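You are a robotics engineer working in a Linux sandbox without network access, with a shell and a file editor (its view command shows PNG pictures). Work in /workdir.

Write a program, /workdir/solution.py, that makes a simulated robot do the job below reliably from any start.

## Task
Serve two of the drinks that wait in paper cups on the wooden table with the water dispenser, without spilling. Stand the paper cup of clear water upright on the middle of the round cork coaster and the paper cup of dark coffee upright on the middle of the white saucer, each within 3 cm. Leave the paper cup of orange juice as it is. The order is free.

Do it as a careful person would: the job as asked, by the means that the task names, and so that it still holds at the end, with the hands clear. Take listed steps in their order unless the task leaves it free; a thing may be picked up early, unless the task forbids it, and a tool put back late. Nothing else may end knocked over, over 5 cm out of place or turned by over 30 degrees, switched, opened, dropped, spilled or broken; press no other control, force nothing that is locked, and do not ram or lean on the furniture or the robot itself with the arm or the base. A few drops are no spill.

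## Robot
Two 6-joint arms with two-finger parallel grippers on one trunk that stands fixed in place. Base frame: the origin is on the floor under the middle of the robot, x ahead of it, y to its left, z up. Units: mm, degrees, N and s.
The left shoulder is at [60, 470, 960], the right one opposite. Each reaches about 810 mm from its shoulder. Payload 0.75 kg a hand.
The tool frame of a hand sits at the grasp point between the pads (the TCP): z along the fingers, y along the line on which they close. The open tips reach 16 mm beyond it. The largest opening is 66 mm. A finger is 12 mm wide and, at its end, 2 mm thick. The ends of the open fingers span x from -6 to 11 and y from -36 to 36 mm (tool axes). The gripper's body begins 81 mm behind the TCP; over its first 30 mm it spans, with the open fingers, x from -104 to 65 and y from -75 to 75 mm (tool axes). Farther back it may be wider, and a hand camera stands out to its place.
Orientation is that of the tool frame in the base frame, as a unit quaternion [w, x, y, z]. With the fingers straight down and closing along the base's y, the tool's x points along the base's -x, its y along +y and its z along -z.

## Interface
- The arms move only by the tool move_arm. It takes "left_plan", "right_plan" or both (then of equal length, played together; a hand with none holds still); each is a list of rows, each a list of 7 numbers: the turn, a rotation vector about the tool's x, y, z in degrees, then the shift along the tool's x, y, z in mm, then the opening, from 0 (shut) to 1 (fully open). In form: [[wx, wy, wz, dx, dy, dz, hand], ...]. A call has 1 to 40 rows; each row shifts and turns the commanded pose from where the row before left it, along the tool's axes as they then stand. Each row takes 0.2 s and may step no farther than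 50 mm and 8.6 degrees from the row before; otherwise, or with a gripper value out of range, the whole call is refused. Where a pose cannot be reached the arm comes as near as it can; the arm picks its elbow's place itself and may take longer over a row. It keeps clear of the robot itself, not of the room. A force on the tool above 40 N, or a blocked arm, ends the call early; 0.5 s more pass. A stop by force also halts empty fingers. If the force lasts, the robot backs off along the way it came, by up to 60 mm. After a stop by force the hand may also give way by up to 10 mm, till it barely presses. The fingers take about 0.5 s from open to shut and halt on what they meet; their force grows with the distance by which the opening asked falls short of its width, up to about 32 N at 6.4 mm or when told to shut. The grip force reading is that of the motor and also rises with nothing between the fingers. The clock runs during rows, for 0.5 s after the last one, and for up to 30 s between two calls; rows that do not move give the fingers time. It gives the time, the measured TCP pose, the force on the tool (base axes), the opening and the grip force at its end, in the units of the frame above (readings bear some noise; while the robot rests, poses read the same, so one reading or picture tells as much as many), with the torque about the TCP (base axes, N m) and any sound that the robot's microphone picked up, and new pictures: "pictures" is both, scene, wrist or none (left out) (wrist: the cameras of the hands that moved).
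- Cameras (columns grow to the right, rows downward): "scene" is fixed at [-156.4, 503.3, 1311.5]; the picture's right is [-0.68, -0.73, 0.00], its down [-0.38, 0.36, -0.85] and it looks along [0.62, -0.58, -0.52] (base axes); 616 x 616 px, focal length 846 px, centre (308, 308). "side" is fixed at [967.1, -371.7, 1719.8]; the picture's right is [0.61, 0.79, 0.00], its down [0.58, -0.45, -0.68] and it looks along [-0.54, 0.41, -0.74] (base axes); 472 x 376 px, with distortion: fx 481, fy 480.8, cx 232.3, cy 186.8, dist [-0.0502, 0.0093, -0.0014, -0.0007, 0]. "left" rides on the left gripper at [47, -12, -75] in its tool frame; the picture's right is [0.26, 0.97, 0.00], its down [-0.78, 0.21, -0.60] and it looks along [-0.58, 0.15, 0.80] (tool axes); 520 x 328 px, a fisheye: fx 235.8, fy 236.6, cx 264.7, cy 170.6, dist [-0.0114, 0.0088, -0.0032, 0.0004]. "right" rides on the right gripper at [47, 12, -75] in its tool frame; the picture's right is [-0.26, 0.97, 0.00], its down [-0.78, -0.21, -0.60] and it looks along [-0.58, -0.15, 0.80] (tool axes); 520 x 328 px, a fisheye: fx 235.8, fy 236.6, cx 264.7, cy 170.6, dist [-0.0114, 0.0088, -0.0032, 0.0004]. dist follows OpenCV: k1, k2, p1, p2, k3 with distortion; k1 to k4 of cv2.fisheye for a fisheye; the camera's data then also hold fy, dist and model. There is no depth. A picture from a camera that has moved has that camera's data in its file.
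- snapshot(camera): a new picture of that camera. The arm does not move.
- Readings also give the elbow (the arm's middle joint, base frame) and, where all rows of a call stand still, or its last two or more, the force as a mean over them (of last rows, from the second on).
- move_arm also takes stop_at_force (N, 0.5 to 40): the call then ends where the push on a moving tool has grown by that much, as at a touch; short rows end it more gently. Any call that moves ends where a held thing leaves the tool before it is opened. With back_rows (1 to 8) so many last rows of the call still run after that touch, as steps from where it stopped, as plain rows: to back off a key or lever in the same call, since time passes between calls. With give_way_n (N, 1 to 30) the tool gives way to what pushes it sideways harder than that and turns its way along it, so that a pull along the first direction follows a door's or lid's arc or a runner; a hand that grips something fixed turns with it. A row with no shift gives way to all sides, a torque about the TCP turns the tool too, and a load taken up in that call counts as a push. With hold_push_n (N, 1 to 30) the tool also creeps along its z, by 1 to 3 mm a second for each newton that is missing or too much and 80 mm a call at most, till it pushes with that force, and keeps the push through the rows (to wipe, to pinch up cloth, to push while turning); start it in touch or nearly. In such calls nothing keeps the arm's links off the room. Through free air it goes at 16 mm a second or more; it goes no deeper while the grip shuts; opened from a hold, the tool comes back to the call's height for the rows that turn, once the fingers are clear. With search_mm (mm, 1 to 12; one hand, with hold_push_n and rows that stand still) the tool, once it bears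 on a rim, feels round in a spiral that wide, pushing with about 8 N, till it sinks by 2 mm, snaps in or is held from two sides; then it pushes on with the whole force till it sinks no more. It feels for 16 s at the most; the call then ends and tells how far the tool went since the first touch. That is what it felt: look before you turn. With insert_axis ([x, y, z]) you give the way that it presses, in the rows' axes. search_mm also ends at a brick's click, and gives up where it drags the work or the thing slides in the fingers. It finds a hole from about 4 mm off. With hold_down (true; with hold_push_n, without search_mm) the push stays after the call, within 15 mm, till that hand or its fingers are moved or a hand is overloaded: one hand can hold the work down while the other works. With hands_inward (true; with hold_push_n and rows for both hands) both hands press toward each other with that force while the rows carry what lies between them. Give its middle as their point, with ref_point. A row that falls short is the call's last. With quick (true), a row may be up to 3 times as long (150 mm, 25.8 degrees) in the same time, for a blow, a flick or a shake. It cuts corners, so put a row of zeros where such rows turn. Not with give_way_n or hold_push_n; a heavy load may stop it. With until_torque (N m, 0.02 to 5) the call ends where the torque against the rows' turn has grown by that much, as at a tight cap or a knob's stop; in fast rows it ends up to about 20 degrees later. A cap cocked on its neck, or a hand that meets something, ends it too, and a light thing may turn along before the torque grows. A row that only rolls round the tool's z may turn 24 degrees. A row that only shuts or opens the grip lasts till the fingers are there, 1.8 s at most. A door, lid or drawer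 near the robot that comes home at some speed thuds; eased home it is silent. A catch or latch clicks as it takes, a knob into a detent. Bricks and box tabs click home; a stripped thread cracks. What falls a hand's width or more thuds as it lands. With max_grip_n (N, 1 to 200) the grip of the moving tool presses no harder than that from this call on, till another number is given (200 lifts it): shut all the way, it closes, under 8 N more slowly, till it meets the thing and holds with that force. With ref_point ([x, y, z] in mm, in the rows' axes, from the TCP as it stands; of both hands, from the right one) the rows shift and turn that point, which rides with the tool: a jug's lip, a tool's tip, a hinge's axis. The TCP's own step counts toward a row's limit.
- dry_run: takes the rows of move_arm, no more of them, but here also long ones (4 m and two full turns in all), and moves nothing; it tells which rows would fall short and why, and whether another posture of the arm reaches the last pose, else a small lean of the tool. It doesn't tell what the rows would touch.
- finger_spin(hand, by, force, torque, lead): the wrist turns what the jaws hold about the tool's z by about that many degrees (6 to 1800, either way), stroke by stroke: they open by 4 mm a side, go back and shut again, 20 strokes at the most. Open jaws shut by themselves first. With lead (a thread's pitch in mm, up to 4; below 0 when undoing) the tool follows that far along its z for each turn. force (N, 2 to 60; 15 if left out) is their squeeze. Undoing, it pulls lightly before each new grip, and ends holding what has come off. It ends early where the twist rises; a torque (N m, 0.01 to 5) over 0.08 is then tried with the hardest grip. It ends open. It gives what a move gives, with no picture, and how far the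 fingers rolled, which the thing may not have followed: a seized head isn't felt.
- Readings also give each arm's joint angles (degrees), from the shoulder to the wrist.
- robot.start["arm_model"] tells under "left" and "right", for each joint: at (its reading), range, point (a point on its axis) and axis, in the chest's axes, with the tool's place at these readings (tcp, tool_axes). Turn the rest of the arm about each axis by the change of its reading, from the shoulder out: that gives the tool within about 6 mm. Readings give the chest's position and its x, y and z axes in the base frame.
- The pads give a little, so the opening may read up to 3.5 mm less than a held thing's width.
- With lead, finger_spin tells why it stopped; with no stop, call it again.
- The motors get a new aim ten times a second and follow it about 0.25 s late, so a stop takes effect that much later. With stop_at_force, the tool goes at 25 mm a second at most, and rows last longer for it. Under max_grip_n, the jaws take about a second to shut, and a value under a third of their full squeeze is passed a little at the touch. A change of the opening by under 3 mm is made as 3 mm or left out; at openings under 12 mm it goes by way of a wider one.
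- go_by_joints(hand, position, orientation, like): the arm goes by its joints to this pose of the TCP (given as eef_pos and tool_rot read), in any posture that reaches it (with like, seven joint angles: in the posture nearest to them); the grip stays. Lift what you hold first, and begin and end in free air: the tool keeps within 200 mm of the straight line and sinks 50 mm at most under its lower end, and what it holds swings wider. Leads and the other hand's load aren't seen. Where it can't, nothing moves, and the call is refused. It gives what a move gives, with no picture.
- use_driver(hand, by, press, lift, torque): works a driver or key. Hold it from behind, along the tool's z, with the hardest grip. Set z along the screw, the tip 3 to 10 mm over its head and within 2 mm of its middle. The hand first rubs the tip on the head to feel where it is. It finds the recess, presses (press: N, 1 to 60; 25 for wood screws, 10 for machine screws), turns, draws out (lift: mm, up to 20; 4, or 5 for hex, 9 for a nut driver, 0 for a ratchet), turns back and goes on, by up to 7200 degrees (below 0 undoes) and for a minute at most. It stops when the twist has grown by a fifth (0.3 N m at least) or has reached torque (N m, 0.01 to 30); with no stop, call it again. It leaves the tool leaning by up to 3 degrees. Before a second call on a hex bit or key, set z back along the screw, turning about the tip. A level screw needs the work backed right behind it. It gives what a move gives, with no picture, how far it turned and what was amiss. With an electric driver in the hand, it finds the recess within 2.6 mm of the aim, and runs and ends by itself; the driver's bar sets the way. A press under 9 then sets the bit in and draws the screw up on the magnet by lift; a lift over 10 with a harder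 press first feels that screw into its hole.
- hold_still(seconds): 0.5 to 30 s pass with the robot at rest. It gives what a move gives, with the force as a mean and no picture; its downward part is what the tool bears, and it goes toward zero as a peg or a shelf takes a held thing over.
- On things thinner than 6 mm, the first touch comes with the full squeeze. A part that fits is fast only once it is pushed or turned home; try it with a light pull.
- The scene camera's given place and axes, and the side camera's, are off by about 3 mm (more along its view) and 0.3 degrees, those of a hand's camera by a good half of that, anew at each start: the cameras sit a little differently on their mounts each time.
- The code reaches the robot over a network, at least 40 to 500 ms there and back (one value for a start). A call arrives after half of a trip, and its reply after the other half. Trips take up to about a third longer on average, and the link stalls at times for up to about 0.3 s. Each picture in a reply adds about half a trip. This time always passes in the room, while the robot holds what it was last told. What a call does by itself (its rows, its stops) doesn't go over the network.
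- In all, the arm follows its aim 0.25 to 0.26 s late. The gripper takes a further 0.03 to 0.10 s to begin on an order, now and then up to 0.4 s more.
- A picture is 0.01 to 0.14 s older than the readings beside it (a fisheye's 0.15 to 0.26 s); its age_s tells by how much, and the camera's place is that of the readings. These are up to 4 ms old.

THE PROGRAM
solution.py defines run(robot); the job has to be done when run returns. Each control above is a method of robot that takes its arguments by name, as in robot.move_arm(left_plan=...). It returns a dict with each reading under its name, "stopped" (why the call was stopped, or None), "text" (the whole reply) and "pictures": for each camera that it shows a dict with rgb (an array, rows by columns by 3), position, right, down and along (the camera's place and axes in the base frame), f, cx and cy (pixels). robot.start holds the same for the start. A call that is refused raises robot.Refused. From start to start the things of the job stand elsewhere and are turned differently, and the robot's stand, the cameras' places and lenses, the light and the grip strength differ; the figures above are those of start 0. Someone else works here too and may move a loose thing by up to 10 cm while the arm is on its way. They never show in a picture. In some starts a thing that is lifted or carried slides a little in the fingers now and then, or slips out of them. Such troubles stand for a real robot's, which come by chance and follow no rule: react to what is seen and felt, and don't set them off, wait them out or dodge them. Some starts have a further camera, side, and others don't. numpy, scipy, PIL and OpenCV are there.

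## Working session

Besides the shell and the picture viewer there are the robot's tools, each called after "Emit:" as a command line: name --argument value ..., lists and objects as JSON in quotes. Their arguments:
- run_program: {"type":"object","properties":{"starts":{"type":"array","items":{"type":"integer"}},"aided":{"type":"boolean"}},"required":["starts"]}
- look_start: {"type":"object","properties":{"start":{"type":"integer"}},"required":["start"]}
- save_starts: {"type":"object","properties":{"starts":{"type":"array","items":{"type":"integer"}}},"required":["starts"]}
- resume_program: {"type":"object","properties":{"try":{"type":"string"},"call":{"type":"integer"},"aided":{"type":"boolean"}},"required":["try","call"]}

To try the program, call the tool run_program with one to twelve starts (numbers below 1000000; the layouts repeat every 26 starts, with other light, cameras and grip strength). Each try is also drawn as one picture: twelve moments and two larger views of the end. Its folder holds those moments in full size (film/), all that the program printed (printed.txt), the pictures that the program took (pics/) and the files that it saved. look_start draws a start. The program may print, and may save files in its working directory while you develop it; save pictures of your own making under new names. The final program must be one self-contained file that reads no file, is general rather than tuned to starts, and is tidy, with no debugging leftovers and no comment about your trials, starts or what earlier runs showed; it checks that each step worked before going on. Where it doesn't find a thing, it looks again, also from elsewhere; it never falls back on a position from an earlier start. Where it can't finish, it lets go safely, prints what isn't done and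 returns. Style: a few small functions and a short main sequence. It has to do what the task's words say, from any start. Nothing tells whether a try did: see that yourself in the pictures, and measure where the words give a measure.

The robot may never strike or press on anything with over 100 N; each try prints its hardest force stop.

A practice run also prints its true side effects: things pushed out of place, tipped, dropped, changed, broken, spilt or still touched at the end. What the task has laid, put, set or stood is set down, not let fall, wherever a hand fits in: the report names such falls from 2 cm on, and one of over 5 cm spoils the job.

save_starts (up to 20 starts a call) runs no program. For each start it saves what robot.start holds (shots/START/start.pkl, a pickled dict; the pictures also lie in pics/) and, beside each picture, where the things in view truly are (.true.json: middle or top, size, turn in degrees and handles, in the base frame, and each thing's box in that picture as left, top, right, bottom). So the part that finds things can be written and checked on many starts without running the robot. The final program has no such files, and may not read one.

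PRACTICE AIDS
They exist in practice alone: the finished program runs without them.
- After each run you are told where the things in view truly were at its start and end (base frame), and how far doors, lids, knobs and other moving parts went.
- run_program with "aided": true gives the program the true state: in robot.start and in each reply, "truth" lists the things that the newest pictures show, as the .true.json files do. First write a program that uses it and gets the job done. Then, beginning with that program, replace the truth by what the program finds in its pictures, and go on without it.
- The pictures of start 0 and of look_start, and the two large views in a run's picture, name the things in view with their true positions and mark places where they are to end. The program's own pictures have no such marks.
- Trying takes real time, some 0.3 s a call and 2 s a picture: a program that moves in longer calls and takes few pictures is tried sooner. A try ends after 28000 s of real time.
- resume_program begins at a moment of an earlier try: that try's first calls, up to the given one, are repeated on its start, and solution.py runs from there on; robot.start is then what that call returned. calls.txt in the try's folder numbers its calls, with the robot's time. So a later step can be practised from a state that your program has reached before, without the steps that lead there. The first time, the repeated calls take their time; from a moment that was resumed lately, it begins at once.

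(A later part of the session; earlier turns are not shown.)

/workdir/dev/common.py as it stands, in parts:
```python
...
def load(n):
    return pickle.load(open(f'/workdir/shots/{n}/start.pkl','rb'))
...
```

```bash
cd /workdir; ls runs/*_start43 runs/*_start32; cut -c1-230 $(ls -d runs/*_start43 | tail -1)/log.txt | head -150
```

```text
runs/009_start32:
calls.txt
film
film.png
log.pkl
log.txt
pics
printed.txt
solution.py

runs/011_start32:
calls.txt
film
film.png
log.pkl
log.txt
pics
printed.txt
solution.py

runs/011_start43:
calls.txt
film
film.png
log.pkl
log.txt
pics
printed.txt
solution.py
        TRUE paper cup [584.0, 57.0, 790.0] tilt 0 | paper cup [503.0, 196.0, 790.0] tilt 0 | saucer [338.0, 115.0, 760.0] tilt 0 | coaster [543.0, -100.0, 753.0] tilt 0 | paper cup [593.0, 412.0, 790.0] tilt 0
#1 t1.4 L 0 rows d [0. 0. 0.] at [424.6 404.2 968.7] open 65.9 0.0 F [15.9 -3.   1.9] j456 [ 0.1 64.   0. ]  
#2 t3.2 R 0 rows d [0. 0. 0.] at [ 424.5 -403.3  968.7] open 65.9 0.0 F [13.   2.6  1.8] j456 [-0.1 64.   0.3]  
  look scene:#3    saucer [327.2 115.6] 0.99;    coaster [ 537.5 -101.3] 0.89;    juice [583.1 414.6] 0.84;    coffee [493.4 197.1] 0.81;    water [576.   57.6] 0.74;
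  look side:#4    saucer [332.4 119.3] 0.94;    coaster [539.3 -98.5] 0.73;    coffee [497.7 198.8] 0.68;    water [580.4  60.1] 0.57;    juice~ [588. 414.] 0.27;
PLAN [Move(cup='coffee', hand='left', pitch=38.0, to=array([327.2, 115.6])), Move(cup='water', hand='right', pitch=38.0, to=array([ 537.5, -101.3]))] unseen set()
#5 t10.2 L 20 rows d [  14.1 -142.4   29.6] at [377.4 271.4 949.1] open 65.9 0.1 F [ 2.6 -1.9  6.9] j456 [-2.9 -1.6  2.7]  
#6 t13.0 L 10 rows d [49.9 -0.  39. ] at [376.1 270.2 887. ] open 65.9 0.0 F [ 2.8 -1.2  8.3] j456 [  0.7 -18.6  -0.6]  
  look scene:#7    saucer [327.1 115.8] 0.99;    coaster [ 537.4 -101.2] 0.89;    juice [583.1 414.7] 0.88;    coffee [493.4 197.2] 0.81;    water [575.9  57.2] 0.74;
  look side:#8    saucer [332.4 119.4] 0.94;    coaster [539.2 -98.7] 0.73;    coffee [497.7 198.7] 0.67;    juice [587.7 415.5] 0.64;    water [580.3  60.2] 0.57;
#9  cup fit 0.80 foot-tcp [ 152.5   -0.4 -142.3] lean [ 3.3 -2.1]
#10 t18.6 L 10 rows d [-6.2 -0.2 64.8] at [417.8 243.4 845.9] open 65.9 0.1 F [-11.   6.   3.] j456 [ -0.2 -17.8  -2.5]  
#11  cup fit 0.74 foot-tcp [ 101.     1.9 -101.8] lean [ 2.8 -1.9]
#12 t21.4 L 7 rows d [-6.8  1.9 39.1] at [446.3 226.7 823.4] open 65.9 0.0 F [-9.6  7.5  7.8] j456 [  0.6 -18.6  -3.1]  
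  look scene:#13    saucer [327.4 115.5] 0.99;    coaster [ 537.7 -101.2] 0.89;    juice [583.  414.9] 0.89;    coffee [493.5 197.4] 0.83;    water [576.2  57.5] 0.74;
  look side:#14    saucer [332.3 119.6] 0.94;    coaster [539.2 -98.7] 0.73;    coffee [498.5 199. ] 0.69;    juice [588.  415.5] 0.65;    water [580.4  59.6] 0.57;
#15  cup fit 0.73 foot-tcp [ 66.5   1.9 -79.5] lean [ 2.9 -2. ]
#16 t26.3 L 6 rows d [-2.7  1.8 33.4] at [470.4 212.2 804.1] open 65.9 0.0 F [-11.3   5.    7. ] j456 [  0.1 -18.8  -2.9]  
#17  cup fit 0.87 foot-tcp [ 37.8   2.3 -60.1] lean [ 3.  -2.3]
#18 t28.4 L 3 rows d [0.1 2.3 0. ] at [472.5 213.9 804.3] open 65.9 0.1 F [-7.   1.8  4.6] j456 [  0.4 -18.8  -3.1]  
#19 t30.2 L 5 rows d [ 0.9 -0.5 21.4] at [484.5 206.5 789.9] open 65.9 0.0 F [-11.1   5.3   6.9] j456 [  0.5 -18.9  -3.2]  
#20  cup fit 0.69 foot-tcp [ 22.3   0.4 -45.8] lean [ 2.4 -1.7]
#21 t32.6 L 5 rows d [-1.6  0.4 22.9] at [500.8 196.9 776. ] open 65.9 0.0 F [-13.1   6.8   6.2] j456 [  0.3 -18.7  -3.1]  
#22  cup fit 0.52 foot-tcp [  2.3   0.6 -31.7] lean [ 2.3 -2. ]
#23 t38.7 L 20 rows d [0. 0. 0.] at [502.2 197.3 775.2] open 48.9 3.9 F [-6.   3.6  5.4] j456 [ -0.3 -18.7  -2.3]  
        TRUE paper cup [502.0, 194.0, 790.0] tilt 0
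#24#25 t41.6 L 9 rows d [-24.9   1.1 -21.6] at [500.1 200.1 790.8] open 48.2 4.2 F [ 12.8  -5.3 -13.8] j456 [  1.4 -14.2  -3.6]  
        TRUE paper cup [501.0, 197.0, 807.0] tilt 0
#26  hold match 0.93 slid 1.00 open 48.2 place [491.3 199.9 766.6]
#27 t44.1 L 6 rows d [-12.4   0.5 -10.7] at [500.2 199.6 806.1] open 48.2 4.0 F [  8.5  -4.3 -13.2] j456 [  1.7 -11.6  -4. ]  
        TRUE paper cup [501.0, 197.0, 822.0] tilt 1
#28  hold match 0.91 slid 1.00 open 48.2 place [491.4 199.4 781.9]
#29 t49.5 L 21 rows d [ 22.2 -85.  -29.9] at [421.7 155.4 809.5] open 48.2 4.2 F [ 11.2  -9.1 -12.1] j456 [  0.4 -16.   -2.8]  
        TRUE paper cup [422.0, 151.0, 826.0] tilt 0
#30  hold match 0.90 slid 1.25 open 48.2 place [413.  156.6 785.5]
  look scene:#31    saucer [326.7 115.4] 0.8;    coaster [ 537.7 -101.4] 0.89;    juice [582.8 415. ] 0.88;    water [575.8  57.8] 0.74;    coffee [378.7 174.2] 0.58;
  look side:#32        TRUE paper cup [421.0, 151.0, 826.0] tilt 0
    saucer [331.8 118.5] 0.95;    coaster [539.1 -98.5] 0.73;    juice [587.8 415.5] 0.65;    water [580.3  59.7] 0.57;    coffee [410.4 190. ] 0.53;
#33 t57.4 L 22 rows d [ 14.6 -92.8 -21.6] at [336.5 113.6 811.7] open 48.2 4.0 F [  9.  -10.5 -10.5] j456 [ -0.2 -19.4  -2.4]  
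        TRUE paper cup [335.0, 108.0, 829.0] tilt 0
#34  hold match 0.81 slid 1.25 open 48.2 place [328.2 116.5 787.8]
  look scene:#35    saucer [328.2 114.4] 0.76;    coaster [ 538.  -101.6] 0.89;    juice [583.  414.8] 0.87;    water [575.7  57.9] 0.74;    coffee [291.7 127.7] 0.64;
  look side:#36    saucer [332.6 118.2] 0.78;    coaster [539.2 -98.5] 0.74;    juice [588.  415.5] 0.64;    coffee [321.5 142.7] 0.6;    water [580.3  59.7] 0.57;
#37  hold match 0.81 slid 1.25 open 48.2 place [328.2 116.5 787.8]
  disc 0.50 seen-guess [-4.4  6.2 -0.2] seen-foot [  2.2   5.  -37.9] guess-foot [ -0.   -2.2 -37.8]
#38 t62.3 L 4 rows d [ 2.9  4.7 -3.2] at [335.1 117.  811.4] open 48.2 4.0 F [  7.8 -10.9 -13. ] j456 [ -0.4 -20.   -2.2]  
        TRUE paper cup [334.0, 111.0, 828.0] tilt 0
#39  hold match 0.79 slid 1.25 open 48.2 place [324.6 112.6 787.6]
#40 t64.7 L 6 rows d [12.5 -0.6 10.9] at [337.3 115.7 810.2] open 48.2 3.8 F [-1.   0.   6.4] j456 [ -0.5 -22.6  -2.4]  
        TRUE paper cup [336.0, 110.0, 827.0] tilt 2
#41  hold match 0.80 slid 1.25 open 48.2 place [326.8 111.3 786.4]
#42 t67.2 L 6 rows d [13.5 -1.5  8.6] at [337.1 117.1 795.5] open 48.2 4.1 F [ 1.7 -3.3  5.4] j456 [ -0.3 -25.8  -2.5]  
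        TRUE paper cup [336.0, 111.0, 813.0] tilt 2
#43        TRUE paper cup [336.0, 111.0, 812.0] tilt 2
  hold match 0.84 slid 1.00 open 48.2 place [326.6 112.7 771.5]
#44 t69.2 L 4 rows d [ 5.9 -1.9  3.6] at [335.6 117.6 788.3] open 48.2 4.7 F [2.2 0.5 4.7] j456 [  0.2 -27.2  -2.6]  
        TRUE paper cup [334.0, 112.0, 805.0] tilt 2
#45  hold match 0.88 slid 1.00 open 48.2 place [325.1 113.2 764.3]
#46 t71.0 L 3 rows d [ 2.1 -0.9  2.1] at [334.8 117.7 785.8] open 48.2 4.0 F [ 0.8 -1.5  5.9] j456 [  0.3 -27.6  -2.6]  
        TRUE paper cup [334.0, 112.0, 802.0] tilt 2
#47  hold match 0.88 slid 1.00 open 48.2 place [324.3 113.3 761.8]
#48 t72.8 L 3 rows d [ 1.8 -0.3  2.5] at [333.8 118.8 781. ] open 48.2 4.5 F [-1.3  4.6  7.8] j456 [  0.5 -28.   -2.7]  
        TRUE paper cup [332.0, 113.0, 798.0] tilt 1
#49  hold match 0.89 slid 0.75 open 48.2 place [323.3 114.4 756.7]
#50 t74.7 L 3 rows d [ 0.8 -0.1  3.6] at [334.4 117.4 778.8] open 48.0 3.7 F [-6.6  9.5  9.1] j456 [  0.6 -28.4  -2.8]  
        TRUE paper cup [333.0, 112.0, 796.0] tilt 0
#51  hold match 0.92 slid 1.75 open 48.0 place [323.9 113.  755.5]
#52 t76.6 L 3 rows d [1.8 0.2 2.5] at [335.1 116.6 776.6] open 47.9 3.2 F [-4.9  9.5 10.4] j456 [  0.6 -28.9  -2.8]  
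#53  hold match 0.89 slid 3.50 open 47.9 place [324.6 112.2 755.1]
#54 t79.0 L 5 rows d [0. 0. 0.] at [334.8 116.1 775.5] open 65.9 0.0 F [-2.4  5.2  8.1] j456 [  0.2 -28.9  -2.8]  
        TRUE saucer [338.0, 114.0, 760.0] tilt 0
#55 t80.5 L 4 rows d [-7.6  0.3 -6.5] at [333.  118.1 772. ] open 65.9 0.0 F [  2.3  -0.4 -11.4] j456 [  0.2 -27.6  -2.8]  
#56 t85.9 L 23 rows d [   9.    -0.4 -180.3] at [251.2 224.8 894.9] open 65.9 0.1 F [  8.9 -10.   -9.4] j456 [ -0.5 -10.3  -2.3]  
#57 t87.5 L 4 rows d [-37.4   1.6 -32.3] at [248.7 229.1 938. ] open 65.9 0.1 F [  2.   -1.  -13.7] j456 [ 3.2  5.5 -6. ]  
#58 t89.6 L 0 rows d [0. 0. 0.] at [419.8 404.4 974.9] open 65.9 0.0 F [-14.4   2.   -5.9] j456 [ 0.  63.2  0. ]  
  look scene:#59    saucer [327.9 115.9] 0.8;    coaster [ 537.6 -101.5] 0.89;    juice [583.1 414.7] 0.85;    coffee [322.2 112.8] 0.85;    water [576.   57.7] 0.74;
  look side:#60    saucer [332.8 119. ] 0.74;    coaster [539.2 -98.6] 0.74;    coffee [328.5 114.7] 0.67;    juice [588.  415.3] 0.63;    water [580.3  60. ] 0.57;
PLAN [Move(cup='water', hand='right', pitch=38.0, to=array([ 537.6, -101.5]))] unseen set()
#61 t97.4 R 23 rows d [-171.   284.7  144.4] at [477.2 -44.4 940.1] open 65.9 0.0 F [-10.3 -11.5   1.2] j456 [-1.8 11.6  1.7]  
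        TRUE drip grille [869.0, -96.0, 776.0] tilt 1 | drip tray [869.0, -96.0, 767.0] tilt 0
#62 t100.2 R 10 rows d [49.9 -0.  39. ] at [477.9 -41.  882.2] open 65.9 0.1 F [2.2 3.4 5.4] j456 [-0.1  1.5  0.2]  
        TRUE folding chair [460.0, -260.0, 356.0] tilt 0
  look scene:#63    saucer [327.7 117.8] 0.75;    coaster [ 537.7 -101.5] 0.88;    coffee [322.5 112.7] 0.86;    juice [583.3 414.5] 0.85;    water [575.9  57.8] 0.73;
  look side:#64    coaster [539.3 -99. ] 0.72;    juice [588. 415.] 0.63;    water [580.3  60.1] 0.56;    coffee [328.1 114.8] 0.38;
#65  cup fit 0.67 foot-tcp [ 149.4  -14.6 -132.6] lean [ 1.8 -0.8]
#66 t105.9 R 9 rows d [-11.1 -12.   56.5] at [519.7 -15.  850. ] open 65.9 0.0 F [-14.4 -12.1   3. ] j456 [0.7 7.7 0.3]  
        TRUE water dispenser [946.0, -18.0, 933.0] tilt 0
#67  cup fit 0.70 foot-tcp [  99.7   -0.8 -100.7] lean [ 1.4 -0.6]
#68 t108.7 R 7 rows d [-6.  -0.5 37.5] at [543.9   7.1 829.6] open 65.9 0.1 F [-15.9 -15.1   3.9] j456 [ 1.  11.2 -0.1]  
  look scene:#69    saucer [325.3 118.6] 0.59;    coaster [ 538.2 -101.5] 0.88;    juice [583.2 414.7] 0.86;    water [576.   57.7] 0.73;    coffee [322.  112.9] 0.57;
  look side:#70    saucer [330.2 121. ] 0.43;    coaster [539.1 -98.5] 0.72;    juice [588.  415.1] 0.63;    water [580.5  59.8] 0.53;    coffee [328.5 114.7] 0.43;
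#71  cup fit 0.68 foot-tcp [ 64.9   1.3 -80.6] lean [ 1.2 -0.5]
#72 t113.7 R 6 rows d [-0.   1.3 33. ] at [561.6  24.  806.9] open 65.9 0.0 F [-16.6 -15.7   5.9] j456 [ 0.6 14.3  0.2]  
#73  cup fit 0.75 foot-tcp [ 39.7   2.2 -58. ] lean [ 0.8 -0.8]
#74 t115.8 R 3 rows d [0.  2.2 0. ] at [561.9  24.5 807.1] open 65.9 0.0 F [-13.5 -15.3   5.3] j456 [ 0.  14.2  0.8]  
#75 t117.1 R 3 rows d [0.  2.1 0. ] at [560.4  26.2 807.7] open 65.9 0.0 F [-16.5 -18.2   4.8] j456 [-0.7 14.2  1.7]  
#76 t118.9 R 5 rows d [-1.  -0.3 22.1] at [572.2  39.3 793.5] open 65.9 0.0 F [-21.  -20.3   6.1] j456 [-0.9 17.5  2. ]  
#77  cup fit 0.62 foot-tcp [ 21.1  -1.  -44.5] lean [ 0.1 -0.6]
#78 t121.4 R 5 rows d [-1.2 -1.  21.1] at [583.4  51.1 780.5] open 65.9 0.0 F [-24.8 -23.1   6.5] j456 [-0.5 22.1  1.4]  
#79  cup fit 0.62 foot-tcp [  4.8  -1.2 -31.9] lean [-0.4 -0.3]
#80 t127.7 R 20 rows d [0. 0. 0.] at [584.3  51.2 780.6] open 48.2 4.2 F [-13.7 -15.    5.5] j456 [-0.5 22.1  1.4]  
        TRUE paper cup [583.0, 58.0, 790.0] tilt 0
#81#82 t130.4 R 7 rows d [-15.5   0.2 -12.6] at [582.1  49.3 778.3] open 48.2 3.9 F [3.8 4.8 0. ] j456 [-0.7 23.6  1.5]  
        TRUE paper cup [582.0, 57.0, 790.0] tilt 0
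#83        TRUE paper cup [582.0, 56.0, 790.0] tilt 0
  hold match 0.96 slid 2.75 open 48.2 place [573.8  55.8 750.4]
#84 t132.8 R 6 rows d [-15.2   0.2 -12.3] at [579.9  46.9 783.3] open 47.5 4.1 F [ 15.2  15.8 -11.9] j456 [-0.4 25.9  1.4]  
        TRUE paper cup [580.0, 54.0, 795.0] tilt 0
#85  hold match 0.92 slid 2.00 open 47.5 place [571.6  53.4 754.7]
#86 t135.2 R 6 rows d [-11.9   0.2  -9.7] at [580.4  47.4 798.2] open 47.5 4.0 F [ 13.6  14.1 -11.7] j456 [-0.5 27.5  1.4]  
        TRUE paper cup [581.0, 55.0, 810.0] tilt 1
#87  hold match 0.91 slid 2.25 open 47.5 place [572.1  53.9 769.9]
#88 t137.0 R 18 rows d [ 39.5 -45.7 -49.3] at [579.4  46.6 799.8] open 47.5 4.0 F [-6.3 -7.1  0.9] j456 [-0.3 27.2  1.2] stopped in row 3 (right hand): the force on the tool passed its limit at 40 N (the readings are from after th
        TRUE paper cup [580.0, 54.0, 811.0] tilt 1
#89 t139.4 R 6 rows d [0. 0. 0.] at [577.1  43.8 780. ] open 65.9 0.0 F [24.9 24.7 -9.7] j456 [-0.9 18.6  1.5]  
        TRUE paper cup [580.0, 54.0, 790.0] tilt 0
#90 t141.0 R 4 rows d [-7.8  0.1 -6.3] at [577.3  44.7 789.6] open 65.9 0.0 F [ 18.3  19.4 -10.1] j456 [-0.5 19.3  1.3]  
#91 t146.1 R 22 rows d [   3.5   -0.  -173.2] at [482.9 -49.8 907.3] open 65.9 0.1 F [11.5 12.9 -5.4] j456 [-1.2  7.   2.1]  
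#92 t147.7 R 4 rows d [-26.    0.4 -21.2] at [480.3 -52.5 935.7] open 65.9 0.0 F [-1.5 -0.4 -9.5] j456 [-0.6 11.8  1.5]  
#93 t149.7 R 0 rows d [0. 0. 0.] at [ 426.2 -404.   968.4] open 65.9 0.1 F [13.5  3.3 -1. ] j456 [ 0.  63.  -0.2]  
  look scene:#94    saucer [327.5 116.2] 0.8;    coaster [ 537.8 -101.4] 0.89;    juice [583.3 414.5] 0.85;    coffee [322.5 112.7] 0.85;    water [571.4  54.5] 0.75;
  look side:#95    saucer [333.  118.8] 0.74;    coaster [539.2 -98.6] 0.74;    coffee [328.5 114.7] 0.67;    juice [587.9 415.1] 0.62;    water [575.5  56.7] 0.58;
PLAN [Move(cup='water', hand='right', pitch=38.0, to=array([ 537.8, -101.4]))] unseen set()
#96 t157.5 R 23 rows d [-166.4  284.   141.7] at [471.9 -48.6 939.6] open 65.9 0.1 F [-11.1 -10.3   1.2] j456 [-0.8 10.6  0.9]  
#97 t160.3 R 10 rows d [49.9 -0.  39. ] at [473.7 -43.6 882.2] open 65.9 0.0 F [0.2 0.9 5.6] j456 [-2.7  1.2  2.8]  
  look scene:#98    saucer [327.5 116.7] 0.79;    coaster [ 537.9 -101.4] 0.88;    coffee [322.2 112.8] 0.86;    juice [583.1 414.8] 0.85;    water [571.2  54.6] 0.74;
  look side:#99    coaster [539.3 -98.6] 0.72;    juice [588.  415.4] 0.62;    water [575.6  56.7] 0.57;
#100  cup fit 0.69 foot-tcp [ 149.3  -14.8 -132.5] lean [ 1.9 -0.8]
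#101 t165.9 R 9 rows d [-11.2 -12.2  56.3] at [514.8 -19.  850.2] open 65.9 0.0 F [-13.5 -12.5   2.9] j456 [-0.4  6.9  1.2]  
#102  cup fit 0.71 foot-tcp [ 100.6   -0.4 -100.9] lean [ 1.5 -0.6]
#103 t168.8 R 7 rows d [-6.4 -0.2 38.4] at [539.1   4.3 829.9] open 65.9 0.1 F [-13.4 -14.5   3.1] j456 [-0.2 10.6  0.9]  
  look scene:#104    saucer [328.2 116. ] 0.59;    coaster [ 537.8 -101.4] 0.89;    juice [583.2 414.6] 0.85;    water [571.   54.8] 0.74;    coffee [322.2 112.9] 0.61;
  look side:#105    saucer [329.8 120.6] 0.4;    coaster [539.1 -98.5] 0.72;    juice [587.8 415.9] 0.62;    water [575.9  57.5] 0.55;    coffee [328.5 114.7] 0.44;
#106  cup fit 0.67 foot-tcp [ 65.3   1.  -80.6] lean [ 1.3 -0.5]
#107 t173.8 R 6 rows d [-0.3  1.  33.2] at [558.   22.9 807.3] open 65.9 0.1 F [-16.8 -18.3   4.9] j456 [-0.5 13.1  1.2]  
#108  cup fit 0.73 foot-tcp [ 38.4   1.2 -58.5] lean [ 1.  -0.9]
#109 t176.2 R 5 rows d [-0.8  1.2 21.4] at [569.9  34.4 794.6] open 65.9 0.0 F [-20.2 -19.6   4.9] j456 [-0.9 16.3  1.6]  
#110  cup fit 0.59 foot-tcp [ 21.5   1.9 -45.2] lean [ 2.2 -0.8]
#111 t178.3 R 3 rows d [0.  1.9 0. ] at [569.2  36.4 794.5] open 65.9 0.0 F [-7.4 -8.8  4.2] j456 [-1.3 16.4  2.1]  
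#112 t180.1 R 5 rows d [-0.4 -0.1 21.1] at [580.8  48.1 780.8] open 65.9 0.0 F [-22.4 -24.1   6.8] j456 [-1.3 20.7  2.2]  
#113  cup fit 0.59 foot-tcp [  3.7   0.4 -31.7] lean [ 1.5 -0.9]
#114 t186.2 R 20 rows d [0. 0. 0.] at [580.6  49.3 780.9] open 48.7 4.0 F [2.1 0.4 3. ] j456 [-0.1 20.6  1. ]  
        TRUE paper cup [579.0, 55.0, 790.0] tilt 0
#115#116 t189.1 R 6 rows d [-15.4   0.3 -12.7] at [577.3  45.8 778.3] open 47.9 4.0 F [ 5.   6.2 -5.7] j456 [-0.2 22.3  1.1]  
        TRUE paper cup [577.0, 53.0, 790.0] tilt 0
#117  hold match 0.95 slid 2.50 open 47.9 place [568.1  51.  749.9]
#118 t191.7 R 7 rows d [-15.5   0.3 -12.8] at [575.9  44.4 785.8] open 47.7 4.1 F [ 17.9  18.5 -12.1] j456 [-0.2 24.5  1.1]  
        TRUE paper cup [576.0, 51.0, 797.0] tilt 0
#119  hold match 0.89 slid 1.75 open 47.7 place [566.7  49.6 756.6]
#120 t193.9 R 5 rows d [-10.3   0.2  -8.5] at [576.5  44.7 797.9] open 47.7 3.9 F [ 19.8  20.9 -11.7] j456 [-0.2 25.8  1.1]  
```

```bash
cd /workdir; cut -c1-260 runs/011_start43/log.txt | sed -n 150,200p
```

```text
#120 t193.9 R 5 rows d [-10.3   0.2  -8.5] at [576.5  44.7 797.9] open 47.7 3.9 F [ 19.8  20.9 -11.7] j456 [-0.2 25.8  1.1]  
        TRUE paper cup [576.0, 52.0, 810.0] tilt 0
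#121  hold match 0.89 slid 2.25 open 47.7 place [567.3  49.9 769.2]
#122 t198.8 R 18 rows d [ 37.4 -45.7 -46.3] at [563.3 -26.7 805.9] open 48.6 5.3 F [18.  17.  -9.9] j456 [ 0.8 11.3  0.2]  
        TRUE paper cup [560.0, -22.0, 803.0] tilt 33
#123  hold match 0.30 slid -0.50 open 48.6 place [554.5 -20.9 774.5]
  look scene:#124    saucer [327.5 115.9] 0.67;    coaster [ 538.2 -101.2] 0.89;    coffee [322.3 112.7] 0.85;    juice [583.2 414.6] 0.85;
  look side:#125        TRUE paper cup [560.0, -23.0, 804.0] tilt 33
    saucer [332.5 120.8] 0.64;    coaster [539.4 -99.7] 0.7;    coffee [328.4 114.7] 0.67;    juice [588.  415.1] 0.62;
#126 t206.1 R 19 rows d [ 40.  -53.  -49.7] at [ 546.5 -107.4  813.8] open 48.6 5.5 F [ 15.   10.5 -10.4] j456 [ 2.4  0.9 -1.8]  
        TRUE paper cup [544.0, -104.0, 811.0] tilt 33
#127  hold match 0.27 slid -1.00 open 48.6 place [ 538.2 -100.9  781.9]
  look scene:#128    saucer [328.  115.9] 0.8;    coaster [ 538.1 -101.5] 0.59;    coffee [322.4 112.8] 0.85;    juice [583.3 414.6] 0.85;
  look side:#129    saucer [333.  118.7] 0.74;    coffee [328.5 114.7] 0.67;    juice [587.8 415.6] 0.62;
#130  hold match 0.35 slid -1.50 open 48.6 place [ 538.2 -100.9  781.4]
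  disc 0.35 seen-guess [ 3.6  2.7 -2.5] seen-foot [  1.3   3.9 -33.9] guess-foot [  0.   -0.4 -31.4]
#131 t210.8 R 3 rows d [-1.9  2.7  2.4] at [ 547.1 -107.9  815.1] open 48.6 5.5 F [-4.3 -3.5 -7.4] j456 [ 3.2  0.9 -2.5]  
        TRUE paper cup [544.0, -104.0, 812.0] tilt 33
#132        TRUE paper cup [545.0, -104.0, 813.0] tilt 33
  hold match 0.37 slid -1.00 open 48.6 place [ 537.5 -105.7  785.7]
#133 t213.2 R 6 rows d [11.9 -0.2  9.8] at [ 549.9 -104.2  820.3] open 48.6 5.6 F [-6.4 -5.6  5. ] j456 [ 2.4 -0.6 -1.6]  
        TRUE paper cup [547.0, -100.0, 817.0] tilt 35
#134  hold match 0.29 slid -1.75 open 48.6 place [ 540.3 -102.   790.1]
#135 t215.7 R 6 rows d [16.8 -1.6  8.1] at [ 549.5 -104.6  806.7] open 48.6 5.3 F [1.3 1.6 3.7] j456 [-0.9 -3.4  1.7]  
        TRUE paper cup [546.0, -100.0, 804.0] tilt 35
#136  hold match 0.33 slid -1.75 open 48.6 place [ 539.9 -102.4  776.5]
#137 t217.9 R 5 rows d [10.1 -1.4  3.3] at [ 549.4 -105.   804.9] open 48.7 5.1 F [1.8 3.5 8. ] j456 [-2.  -5.4  2.7]  
        TRUE paper cup [546.0, -100.0, 802.0] tilt 35
#138  hold match 0.30 slid -0.25 open 48.7 place [ 539.8 -102.8  776.2]
#139 t220.2 R 5 rows d [ 9.8 -1.1  3.4] at [ 546.5 -108.3  795.6] open 48.4 4.7 F [2.4 4.7 7.1] j456 [-2.2 -7.3  2.8]  
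        TRUE paper cup [541.0, -105.0, 801.0] tilt 44 | coaster [543.0, -101.0, 753.0] tilt 0
#140        TRUE paper cup [541.0, -105.0, 801.0] tilt 45
  hold match 0.28 slid 3.00 open 48.4 place [ 536.9 -106.1  770.2]
#141 t222.7 R 4 rows d [ 4.3 -0.1  4.4] at [ 544.3 -111.1  781.6] open 46.3 4.0 F [-5.1 -4.9  7.4] j456 [ 0.8 -7.7  0.1]  
        TRUE paper cup [529.0, -115.0, 790.0] tilt 75 | coaster [547.0, -99.0, 753.0] tilt 0
#142  hold match 0.12 slid 24.75 open 46.3 place [ 534.7 -108.9  777.9]
#143 t224.9 R 5 rows d [ 5.7  0.8 10. ] at [ 547.6 -109.3  773.3] open 44.4 3.5 F [-9.3 -8.4  9.9] j456 [-0.6 -8.1  1.8]  
        TRUE paper cup [529.0, -115.0, 785.0] tilt 83 | coaster [551.0, -96.0, 753.0] tilt 0
#144  hold match 0.12 slid 24.75 open 44.4 place [ 538.  -107.1  769.6]
#145 t228.2 R 5 rows d [0. 0. 0.] at [ 547.5 -109.   773.2] open 65.9 0.0 F [ 1.2  3.4 -1.8] j456 [-1.7 -8.1  2.9]  
#146 t229.7 R 4 rows d [-7.7  0.1 -6.4] at [ 547.2 -109.9  772.7] open 65.9 0.1 F [-0.7 -2.3 -2.8] j456 [-0.1 -7.8  0.9]  
#147 t235.3 R 24 rows d [   4.8   -0.1 -184.2] at [ 433.3 -193.3  884.5] open 65.9 0.0 F [11.1  6.9 -7.9] j456 [-0.3 -7.4  1.1]  
        TRUE paper cup [447.0, -176.0, 848.0] tilt 49
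#148 t236.9 R 4 rows d [-38.4   0.7 -31.6] at [ 431.6 -196.4  929.6] open 65.9 0.0 F [ -0.2   0.  -11. ] j456 [0.5 2.7 0.4]  
        TRUE paper cup [445.0, -179.0, 893.0] tilt 48
#149 t239.0 R 0 rows d [0. 0. 0.] at [ 421.2 -404.8  964.5] open 65.9 0.1 F [-0.6 -0.5 -8.7] j456 [ 0.1 63.3 -0.1]  
        TRUE paper cup [413.0, -406.0, 923.0] tilt 8
  look scene:#150        TRUE paper cup [413.0, -407.0, 924.0] tilt 8
    saucer [328.  115.9] 0.8;    coaster [545.6 -97. ] 0.89;    juice [583.  414.7] 0.86;    coffee [322.3 112.6] 0.85;
  look side:#151    saucer [333.  118.6] 0.74;    coaster [547.5 -94.9] 0.73;    coffee [328.5 114.7] 0.66;    juice [588.  414.9] 0.63;
  look scene:#152        TRUE paper cup [413.0, -407.0, 925.0] tilt 9
```

```bash
cd /workdir; grep -v "^  look" runs/011_start32/log.txt | cut -c1-250 | sed -n 22,95p
```

```text
        TRUE paper cup [475.0, 76.0, 790.0] tilt 0
#26#27 t43.4 R 6 rows d [-15.4   0.6 -12.7] at [480.3  57.7 782.5] open 48.4 3.6 F [12.4 16.8 -9.1] j456 [-0.2  7.2  2.5]  
        TRUE paper cup [474.0, 74.0, 790.0] tilt 0
#28  hold match 0.98 slid 0.75 open 48.4 place [477.2  76.1 750. ]
#29 t45.6 R 7 rows d [-15.4   0.6 -12.8] at [479.2  55.  792.5] open 48.4 3.7 F [ 12.9  17.5 -13.3] j456 [-1.8  9.8  4. ]  
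        TRUE paper cup [473.0, 71.0, 800.0] tilt 0
#30  hold match 0.91 slid 0.25 open 48.4 place [476.1  73.4 759.5]
#31 t47.4 R 5 rows d [-8.1  0.3 -6.7] at [478.8  54.9 800.1] open 48.4 4.2 F [  6.9   9.7 -12.8] j456 [-1.3 11.   3.4]  
        TRUE paper cup [473.0, 71.0, 807.0] tilt 1
#32  hold match 0.91 slid 0.25 open 48.4 place [475.7  73.3 767.1]
#33 t50.9 R 14 rows d [ 34.1  16.5 -40.5] at [433.7  24.5 806.9] open 48.4 3.8 F [ 12.5  15.7 -10. ] j456 [-0.4  2.5  2.6]  
        TRUE paper cup [428.0, 40.0, 814.0] tilt 0
#34  hold match 0.91 slid 0.50 open 48.4 place [430.1  42.9 774.1]
    saucer [273.7 111.5] 0.79;    coaster [377.8   3.4] 0.78;    coffee [402.2 180.5] 0.8;    water [458.2  23. ] 0.61;    juice [525.2 408.3] 0.38;
#37 t56.5 R 15 rows d [ 38.2  18.  -45.4] at [384.  -10.9 814.8] open 48.4 4.6 F [ 10.7  12.3 -11. ] j456 [ 0.5 -5.2  1.6]  
        TRUE paper cup [377.0, 5.0, 822.0] tilt 1
#38  hold match 0.89 slid 0.50 open 48.4 place [379.8   7.3 782. ]
    saucer [273.2 112. ] 0.79;    coaster [376.9   2.9] 0.54;    coffee [402.  180.3] 0.8;    juice [525.2 408.3] 0.38;
#41  hold match 0.89 slid 0.50 open 48.4 place [379.8   7.3 782. ]
  disc 0.45 seen-guess [ 3.8  2.8 -2.9] seen-foot [  1.8   3.2 -34.9] guess-foot [  1.9  -1.6 -32. ]
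#42 t60.2 R 3 rows d [-1.6  3.   2.1] at [381.4  -9.1 815.6] open 48.4 3.5 F [ 1.4 -1.  -7.6] j456 [ 0.3 -5.3  1.9]  
        TRUE paper cup [374.0, 7.0, 823.0] tilt 0
#43  hold match 0.89 slid 0.50 open 48.4 place [377.3   4.4 785.7]
#44 t62.1 R 6 rows d [11.9 -0.4  9.8] at [383.9  -5.  820.1] open 48.4 3.9 F [-3.8 -4.4  5. ] j456 [-0.2 -7.3  2.2]  
        TRUE paper cup [376.0, 11.0, 828.0] tilt 2
#45  hold match 0.87 slid 0.50 open 48.4 place [379.8   8.5 790.2]
#46 t64.1 R 6 rows d [17.  -0.9  7.9] at [383.3  -5.8 805.3] open 48.4 4.2 F [1.4 2.7 5.5] j456 [ -0.4 -10.3   2.4]  
        TRUE paper cup [374.0, 10.0, 813.0] tilt 2
#47  hold match 0.89 slid 0.25 open 48.4 place [379.2   7.7 775.2]
#48 t65.7 R 4 rows d [ 9.4 -0.7  2.9] at [381.1  -9.4 795.3] open 48.4 3.2 F [3.1 2.9 4.7] j456 [ -0.1 -12.2   2.2]  
        TRUE paper cup [372.0, 7.0, 803.0] tilt 2
#49  hold match 0.88 slid 0.00 open 48.4 place [377.    4.1 764.9]
#50 t67.1 R 3 rows d [ 2.  -0.2  2.2] at [380.4 -10.1 792. ] open 48.4 3.6 F [ 0.5 -0.7  5.7] j456 [ -0.1 -12.5   2.2]  
        TRUE paper cup [371.0, 6.0, 800.0] tilt 2
#51  hold match 0.92 slid 0.25 open 48.4 place [376.3   3.4 761.9]
#52 t68.5 R 3 rows d [ 1.4 -0.3  3. ] at [380.  -10.2 788.2] open 48.4 3.6 F [-7.3 -9.1  7.4] j456 [ -0.4 -12.8   2.3]  
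        TRUE paper cup [371.0, 7.0, 796.0] tilt 1
#53  hold match 0.97 slid 1.00 open 48.4 place [375.9   3.3 758.8]
#54 t69.9 R 3 rows d [ 1.2 -0.6  3.2] at [381.3  -8.1 788. ] open 48.4 4.6 F [ -7.3 -10.1   9.5] j456 [ -0.7 -12.9   2.6]  
        TRUE paper cup [372.0, 9.0, 796.0] tilt 0 | coaster [376.0, 5.0, 753.0] tilt 0
#55  hold match 0.97 slid 1.50 open 48.4 place [377.2   5.3 759.1]
#56 t72.3 R 5 rows d [0. 0. 0.] at [381.7  -8.4 786. ] open 65.4 0.1 F [-4.  -8.4  6.4] j456 [  1.  -12.9   1.2]  
        TRUE coaster [377.0, 5.0, 753.0] tilt 0
#57 t73.7 R 4 rows d [-7.7  0.3 -6.4] at [380.7  -9.6 784.4] open 65.4 0.1 F [ 2.3  2.5 -4.7] j456 [  0.9 -12.2   1.3]  
#58 t78.5 R 21 rows d [   4.4   -0.2 -163.4] at [ 311.6 -111.4  889.8] open 65.4 0.0 F [ 8.2  9.5 -9.4] j456 [ 1.9 -8.5  0.4]  
#59 t79.9 R 4 rows d [-35.9   1.3 -29.7] at [ 307.7 -114.7  930.5] open 65.4 0.2 F [ -0.4   0.3 -11. ] j456 [ 3.4  1.4 -1.2]  
#60 t81.9 R 0 rows d [0. 0. 0.] at [ 421.5 -405.1  963.6] open 65.4 0.1 F [ 1.  -0.4 -8.8] j456 [ 0.  63.1 -0.1]  
PLAN [Move(cup='coffee', hand='left', pitch=50.0, to=array([277.4, 121.8]))] unseen set()
#63 t92.3 L 18 rows d [  54.4 -175.    12.6] at [312.7 261.8 942.4] open 66.0 0.1 F [11.2 -6.4  1.6] j456 [-0.6 18.4  0.6]  
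#64 t94.3 L 7 rows d [24.3 -0.  28.9] at [312.9 261.5 912.6] open 66.0 0.1 F [ 0.9 -1.9  8. ] j456 [-2.1  8.7  2.3]  
#67  cup fit 0.86 foot-tcp [ 114.2  -34.4 -160.7] lean [-2.1 -6.5]
#68 t99.0 L 9 rows d [ -3.8 -26.7  50.2] at [317.4 222.9 870.1] open 66.0 0.0 F [-7.5  7.2  4.6] j456 [  2.5  -4.5 -12.5]  
#69  cup fit 0.85 foot-tcp [  89.7   -9.3 -117.3] lean [-2.6 -5.1]
#70 t101.5 L 7 rows d [-10.5  -6.1  40.9] at [335.  193.3 847.4] open 66.0 0.0 F [-9.1  7.6  3.8] j456 [-2.  -8.6 -7.4]  
#73  cup fit 0.82 foot-tcp [ 57.7   8.4 -94.7] lean [-1.6 -5.7]
#74 t105.7 L 7 rows d [ 1.8  7.4 37.6] at [357.  181.1 818. ] open 66.0 0.1 F [-7.2  7.3  6.3] j456 [  0.5 -11.9  -9.4]  
        TRUE paper cup [399.0, 182.0, 790.0] tilt 0
#75  cup fit 0.73 foot-tcp [ 37.1   4.9 -65.9] lean [ 9.6 -1.7]
#76 t107.3 L 3 rows d [0.7 4.8 0. ] at [360.8 182.1 818.6] open 66.0 0.1 F [-9.1  8.   3.4] j456 [  0.3 -11.9  -8.7]  
#77 t108.9 L 5 rows d [-0.7  1.2 24.5] at [373.4 173.  798.7] open 66.0 0.0 F [-7.5  7.2  6.8] j456 [ -0.4 -13.3  -8.1]  
#78  cup fit 0.74 foot-tcp [ 14.6  -0.2 -45.4] lean [-2.2 -4.4]
#79 t110.8 L 4 rows d [ 1.1 -0.3 17. ] at [381.5 166.4 786.6] open 66.0 0.1 F [-7.5  6.1  7.7] j456 [  0.  -14.9  -7.9]  
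#80  cup fit 0.59 foot-tcp [  5.8   0.3 -35. ] lean [-1.3 -4.7]
#81 t116.4 L 20 rows d [0. 0. 0.] at [383.1 165.3 787. ] open 48.7 4.0 F [-3.   4.8  4.2] j456 [  0.2 -14.9  -8.2]  
        TRUE paper cup [398.0, 180.0, 790.0] tilt 0
#82#83 t118.9 L 9 rows d [-21.9   3.  -24.5] at [381.9 166.8 807.6] open 47.7 4.4 F [  3.2  -2.1 -11.8] j456 [ 0.6 -9.5 -8.7]  
        TRUE paper cup [396.0, 180.0, 811.0] tilt 0
#84  hold match 0.88 slid 0.50 open 47.7 place [398.9 190.2 771.1]
#85 t120.7 L 5 rows d [-7.9  1.1 -8.8] at [380.4 167.6 817.1] open 47.7 4.3 F [  1.1  -1.6 -12.4] j456 [ 1.3 -6.9 -9.1]  
        TRUE paper cup [394.0, 181.0, 821.0] tilt 1
#86        TRUE paper cup [395.0, 181.0, 821.0] tilt 1
  hold match 0.80 slid 0.75 open 47.7 place [397.5 191.  780.9]
#87 t124.9 L 17 rows d [  2.4 -69.1 -10.7] at [323.3 131.5 821.4] open 47.7 4.5 F [  9.3 -10.1  -7.5] j456 [-0.6 -8.2 -7.3]  
        TRUE paper cup [339.0, 144.0, 825.0] tilt 0
```

```bash
cd /workdir; grep -v "^  look" runs/011_start32/log.txt | cut -c1-250 | sed -n 95,190p; python - <<'E'
import pickle
c=pickle.load(open('runs/011_start43/log.pkl','rb'))
print(c[88][2]['text'])
print(c[87][2]['text'])
E
```

```text
        TRUE paper cup [339.0, 144.0, 825.0] tilt 0
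#88  hold match 0.82 slid 0.50 open 47.7 place [343.7 152.  784.9]
#91 t130.8 L 17 rows d [  0.3 -73.6  -9.4] at [255.7 103.5 823.1] open 47.7 4.7 F [  6.3  -7.8 -10.1] j456 [-0.1 -9.6 -7.6]  
        TRUE paper cup [273.0, 114.0, 826.0] tilt 1
#92  hold match 0.75 slid 0.75 open 47.7 place [279.3 120.3 786.9]
#95        TRUE paper cup [272.0, 114.0, 826.0] tilt 1
  hold match 0.75 slid 0.75 open 47.7 place [279.3 120.3 786.9]
  disc 0.49 seen-guess [0.7 6.  2. ] seen-foot [ -7.4   2.  -34.9] guess-foot [-13.1  -0.1 -36.9]
#96 t134.6 L 4 rows d [0.8 5.6 0. ] at [258.2 105.1 823.1] open 47.7 4.5 F [ 2.7 -7.6 -5.9] j456 [-1.1 -9.7 -6.8]  
        TRUE paper cup [275.0, 116.0, 827.0] tilt 1
#97  hold match 0.76 slid 0.75 open 47.7 place [276.1 119.8 784.9]
#98 t136.4 L 5 rows d [ 9.9 -1.4 11.1] at [260.2 102.1 819.3] open 47.7 4.0 F [ 1.5 -5.   5.6] j456 [ -1.2 -12.9  -6.8]  
        TRUE paper cup [278.0, 113.0, 823.0] tilt 2
#99  hold match 0.77 slid 0.50 open 47.7 place [278.1 116.8 780.8]
#100 t138.2 L 5 rows d [10.9 -1.8  6.9] at [259.1 105.2 806.9] open 47.7 5.0 F [ 2.6 -3.7  6.4] j456 [ -1.2 -15.6  -6.9]  
        TRUE paper cup [277.0, 117.0, 810.0] tilt 2
#101  hold match 0.86 slid 0.50 open 47.7 place [276.9 120.  768.4]
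#102 t139.7 L 4 rows d [ 3.5 -1.3  3.5] at [259.2 105.6 802.1] open 47.7 4.2 F [ 0.3 -2.9  6.1] j456 [ -0.5 -16.6  -7.4]  
        TRUE paper cup [278.0, 117.0, 806.0] tilt 2
#103        TRUE paper cup [278.0, 117.0, 805.0] tilt 2
  hold match 0.89 slid 0.25 open 47.7 place [277.  120.4 763.4]
#104 t141.1 L 3 rows d [ 1.9 -1.4  2.2] at [258.9 106.3 798.1] open 47.7 4.7 F [ 2.5 -0.1  6.6] j456 [ -0.3 -17.2  -7.5]  
        TRUE paper cup [277.0, 118.0, 801.0] tilt 2
#105  hold match 0.91 slid 0.25 open 47.7 place [276.7 121.1 759.4]
#106 t142.5 L 3 rows d [ 1.3 -1.4  2.7] at [257.3 106.1 795.7] open 47.7 4.2 F [0.7 1.5 6. ] j456 [  0.2 -17.4  -7.8]  
        TRUE paper cup [276.0, 118.0, 799.0] tilt 1
#107  hold match 0.91 slid 0.50 open 47.7 place [275.2 120.8 757.2]
#108 t143.9 L 3 rows d [1.1 0.2 3.1] at [257.2 106.  795.6] open 47.7 4.8 F [0.4 2.  6.3] j456 [  0.2 -17.5  -7.8]  
        TRUE paper cup [276.0, 118.0, 799.0] tilt 2
#109  hold match 0.91 slid 0.50 open 47.7 place [275.1 120.7 757.1]
#110 t145.4 L 3 rows d [1.1 0.3 3.1] at [257.2 106.  795.5] open 47.7 4.7 F [0.2 2.  5.7] j456 [  0.2 -17.5  -7.8]  
#111  hold match 0.91 slid 0.50 open 47.7 place [275.1 120.7 757. ]
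#112 t146.8 L 3 rows d [1.1 0.3 3.1] at [257.1 106.  795.4] open 47.7 4.4 F [0.2 2.3 6. ] j456 [  0.2 -17.5  -7.8]  
#113  hold match 0.91 slid 0.50 open 47.7 place [275.  120.7 756.9]
#114 t148.2 L 3 rows d [1.1 0.4 3.1] at [257.  106.  795.3] open 47.7 4.2 F [0.7 2.7 5.1] j456 [  0.2 -17.5  -7.8]  
#115  hold match 0.91 slid 0.50 open 47.7 place [274.9 120.7 756.8]
#116 t149.6 L 3 rows d [1.1 0.5 3.1] at [257.  105.9 795.3] open 47.7 4.2 F [0.5 1.5 4.7] j456 [  0.2 -17.5  -7.8]  
#117  hold match 0.91 slid 0.50 open 47.7 place [274.9 120.6 756.8]
#118 t151.0 L 3 rows d [1.1 0.5 3.1] at [256.9 105.9 795.2] open 47.7 4.5 F [-0.1  1.6  4.1] j456 [  0.2 -17.6  -7.8]  
#119  hold match 0.91 slid 0.50 open 47.7 place [274.8 120.6 756.7]
#120 t152.3 L 3 rows d [1.1 0.6 3.1] at [257.1 106.  795.1] open 47.7 4.1 F [-0.3  1.7  4.7] j456 [  0.2 -17.6  -7.8]  
#121  hold match 0.91 slid 0.50 open 47.7 place [275.  120.7 756.6]
#122 t153.7 L 3 rows d [1.1 0.4 3.1] at [257. 106. 795.] open 47.7 4.9 F [0.8 1.3 2.5] j456 [  0.2 -17.6  -7.8]  
#123  hold match 0.91 slid 0.25 open 47.7 place [274.9 120.7 756.3]
#124 t155.1 L 3 rows d [1.1 0.5 3.1] at [257.  106.  794.9] open 47.7 4.3 F [0.5 1.2 3. ] j456 [  0.3 -17.6  -7.9]  
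        TRUE paper cup [276.0, 118.0, 798.0] tilt 2
#125  hold match 0.91 slid 0.50 open 47.7 place [274.9 120.7 756.4]
#126 t156.4 L 3 rows d [1.1 0.5 3.1] at [257.  106.  794.8] open 47.7 3.9 F [0.  2.6 3.7] j456 [  0.3 -17.6  -7.9]  
#127  hold match 0.91 slid 0.50 open 47.7 place [274.9 120.7 756.3]
#128 t157.8 L 3 rows d [1.1 0.5 3.1] at [256.9 106.  794.8] open 47.7 4.3 F [0.4 1.8 3.6] j456 [  0.3 -17.6  -7.9]  
        TRUE paper cup [275.0, 118.0, 798.0] tilt 2
#129  hold match 0.91 slid 0.50 open 47.7 place [274.8 120.7 756.3]
#130 t159.2 L 3 rows d [1.  0.6 3.2] at [256.9 106.  794.7] open 47.7 4.5 F [1.  1.7 3.4] j456 [  0.3 -17.6  -7.9]  
#131  hold match 0.91 slid 0.50 open 47.7 place [274.8 120.7 756.2]
#132 t160.6 L 3 rows d [1.  0.6 3.2] at [256.9 106.  794.6] open 47.7 4.8 F [-0.2  2.9  2.9] j456 [  0.3 -17.6  -7.9]  
#133  hold match 0.91 slid 0.50 open 47.7 place [274.8 120.7 756.1]
#134 t162.0 L 3 rows d [1.  0.6 3.2] at [256.8 106.2 794.7] open 47.7 4.5 F [0.5 1.4 2.5] j456 [  0.3 -17.6  -7.9]  
#135  hold match 0.91 slid 0.25 open 47.7 place [274.7 120.9 756. ]
#136 t163.4 L 3 rows d [0.9 0.6 3.3] at [256.8 106.3 794.6] open 47.7 4.6 F [1.8 0.9 1.1] j456 [  0.3 -17.6  -7.9]  
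#137  hold match 0.91 slid 0.25 open 47.7 place [274.7 121.  755.9]
#138 t165.6 L 5 rows d [0. 0. 0.] at [256.8 106.3 794.6] open 65.7 0.1 F [1.1 1.6 0.7] j456 [  0.4 -17.6  -8.4]  
        TRUE paper cup [276.0, 116.0, 796.0] tilt 0
#139 t167.0 L 4 rows d [-6.6  0.9 -7.4] at [255.9 107.6 796.5] open 65.7 0.1 F [  3.6  -7.1 -11.2] j456 [  0.3 -16.2  -8.3]  
#140 t168.2 L 20 rows d [  -5.6    0.8 -153.4] at [255.4 108.2 800.4] open 65.7 0.1 F [  4.8  -9.7 -12.6] j456 [  0.4 -15.9  -8.4]  ["left hand out of reach, approached as far as the arm can: row 3 (row 3: the arm would meet the robot's body; short b
#141 t169.2 L 15 rows d [   2.     6.9 -108.4] at [254.2 109.3 802.3] open 65.7 0.0 F [  4.8 -10.1 -11.3] j456 [ -0.1 -15.5  -8. ]  ["left hand out of reach, approached as far as the arm can: row 2 (row 2: the arm would meet the robot's body; short b
#142 t170.4 L 15 rows d [   2.2    7.3 -105.9] at [254.  110.6 804.5] open 65.7 0.0 F [  5.9  -8.7 -11.5] j456 [ -0.2 -15.3  -7.8]  ["left hand out of reach, approached as far as the arm can: row 3 (row 3: the arm would meet the robot's body; short b
#143 t172.6 L 8 rows d [ -95.2   13.3 -109.3] at [251.6 114.9 943.2] open 66.0 0.7 F [ -2.1  -0.9 -11.6] j456 [ 0.8 14.6 -8.8]  
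        TRUE paper cup [270.0, 120.0, 896.0] tilt 7
#144 t174.4 L 0 rows d [0. 0. 0.] at [420.6 404.7 974.3] open 65.7 0.1 F [-13.5   2.5  -5.2] j456 [-0.1 63.   0.1]  
        TRUE paper cup [385.0, 225.0, 790.0] tilt 0
PLAN None unseen set()
time: 137.0
left_eef_pos: [422.4, 405.9, 975.3]
left_tool_rot: [0.08, 0.088, 0.993, -0.006]
left_contact_force: [-6.8, 1.7, -3.0]
left_wrist_torque: [-0.09, -0.41, 0.0]
left_opening: 65.9
left_finger_force: 0.0
left_joint angles: [10.1, -1.9, 0.0, 109.2, -0.1, 63.5, 0.0]
left_elbow: [109.0, 460.9, 1262.1]
right_eef_pos: [579.4, 46.6, 799.8]
right_tool_rot: [0.364, -0.343, 0.852, 0.153]
right_contact_force: [-6.3, -7.1, 0.9]
right_wrist_torque: [0.09, -0.04, -0.03]
right_opening: 47.5
right_finger_force: 4.0
right_joint angles: [44.9, 67.2, 0.0, 39.1, -0.3, 27.2, 1.2]
right_elbow: [272.0, -259.0, 1021.1]
right joints allow a turn about the tool's z of: [170.0, -170.0]
chest position: [-0.1, -0.0, 959.7]
chest axes: [[1.0, 0.0, 0.0], [0.0, 1.0, 0.0], [0.0, 0.0, 1.0]]
stops so far: 1, the hardest at 40 N
stopped in row 3 (right hand): the force on the tool passed its limit at 40 N (the readings are from after the stop); the commanded pose is now the measured one
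taken
```

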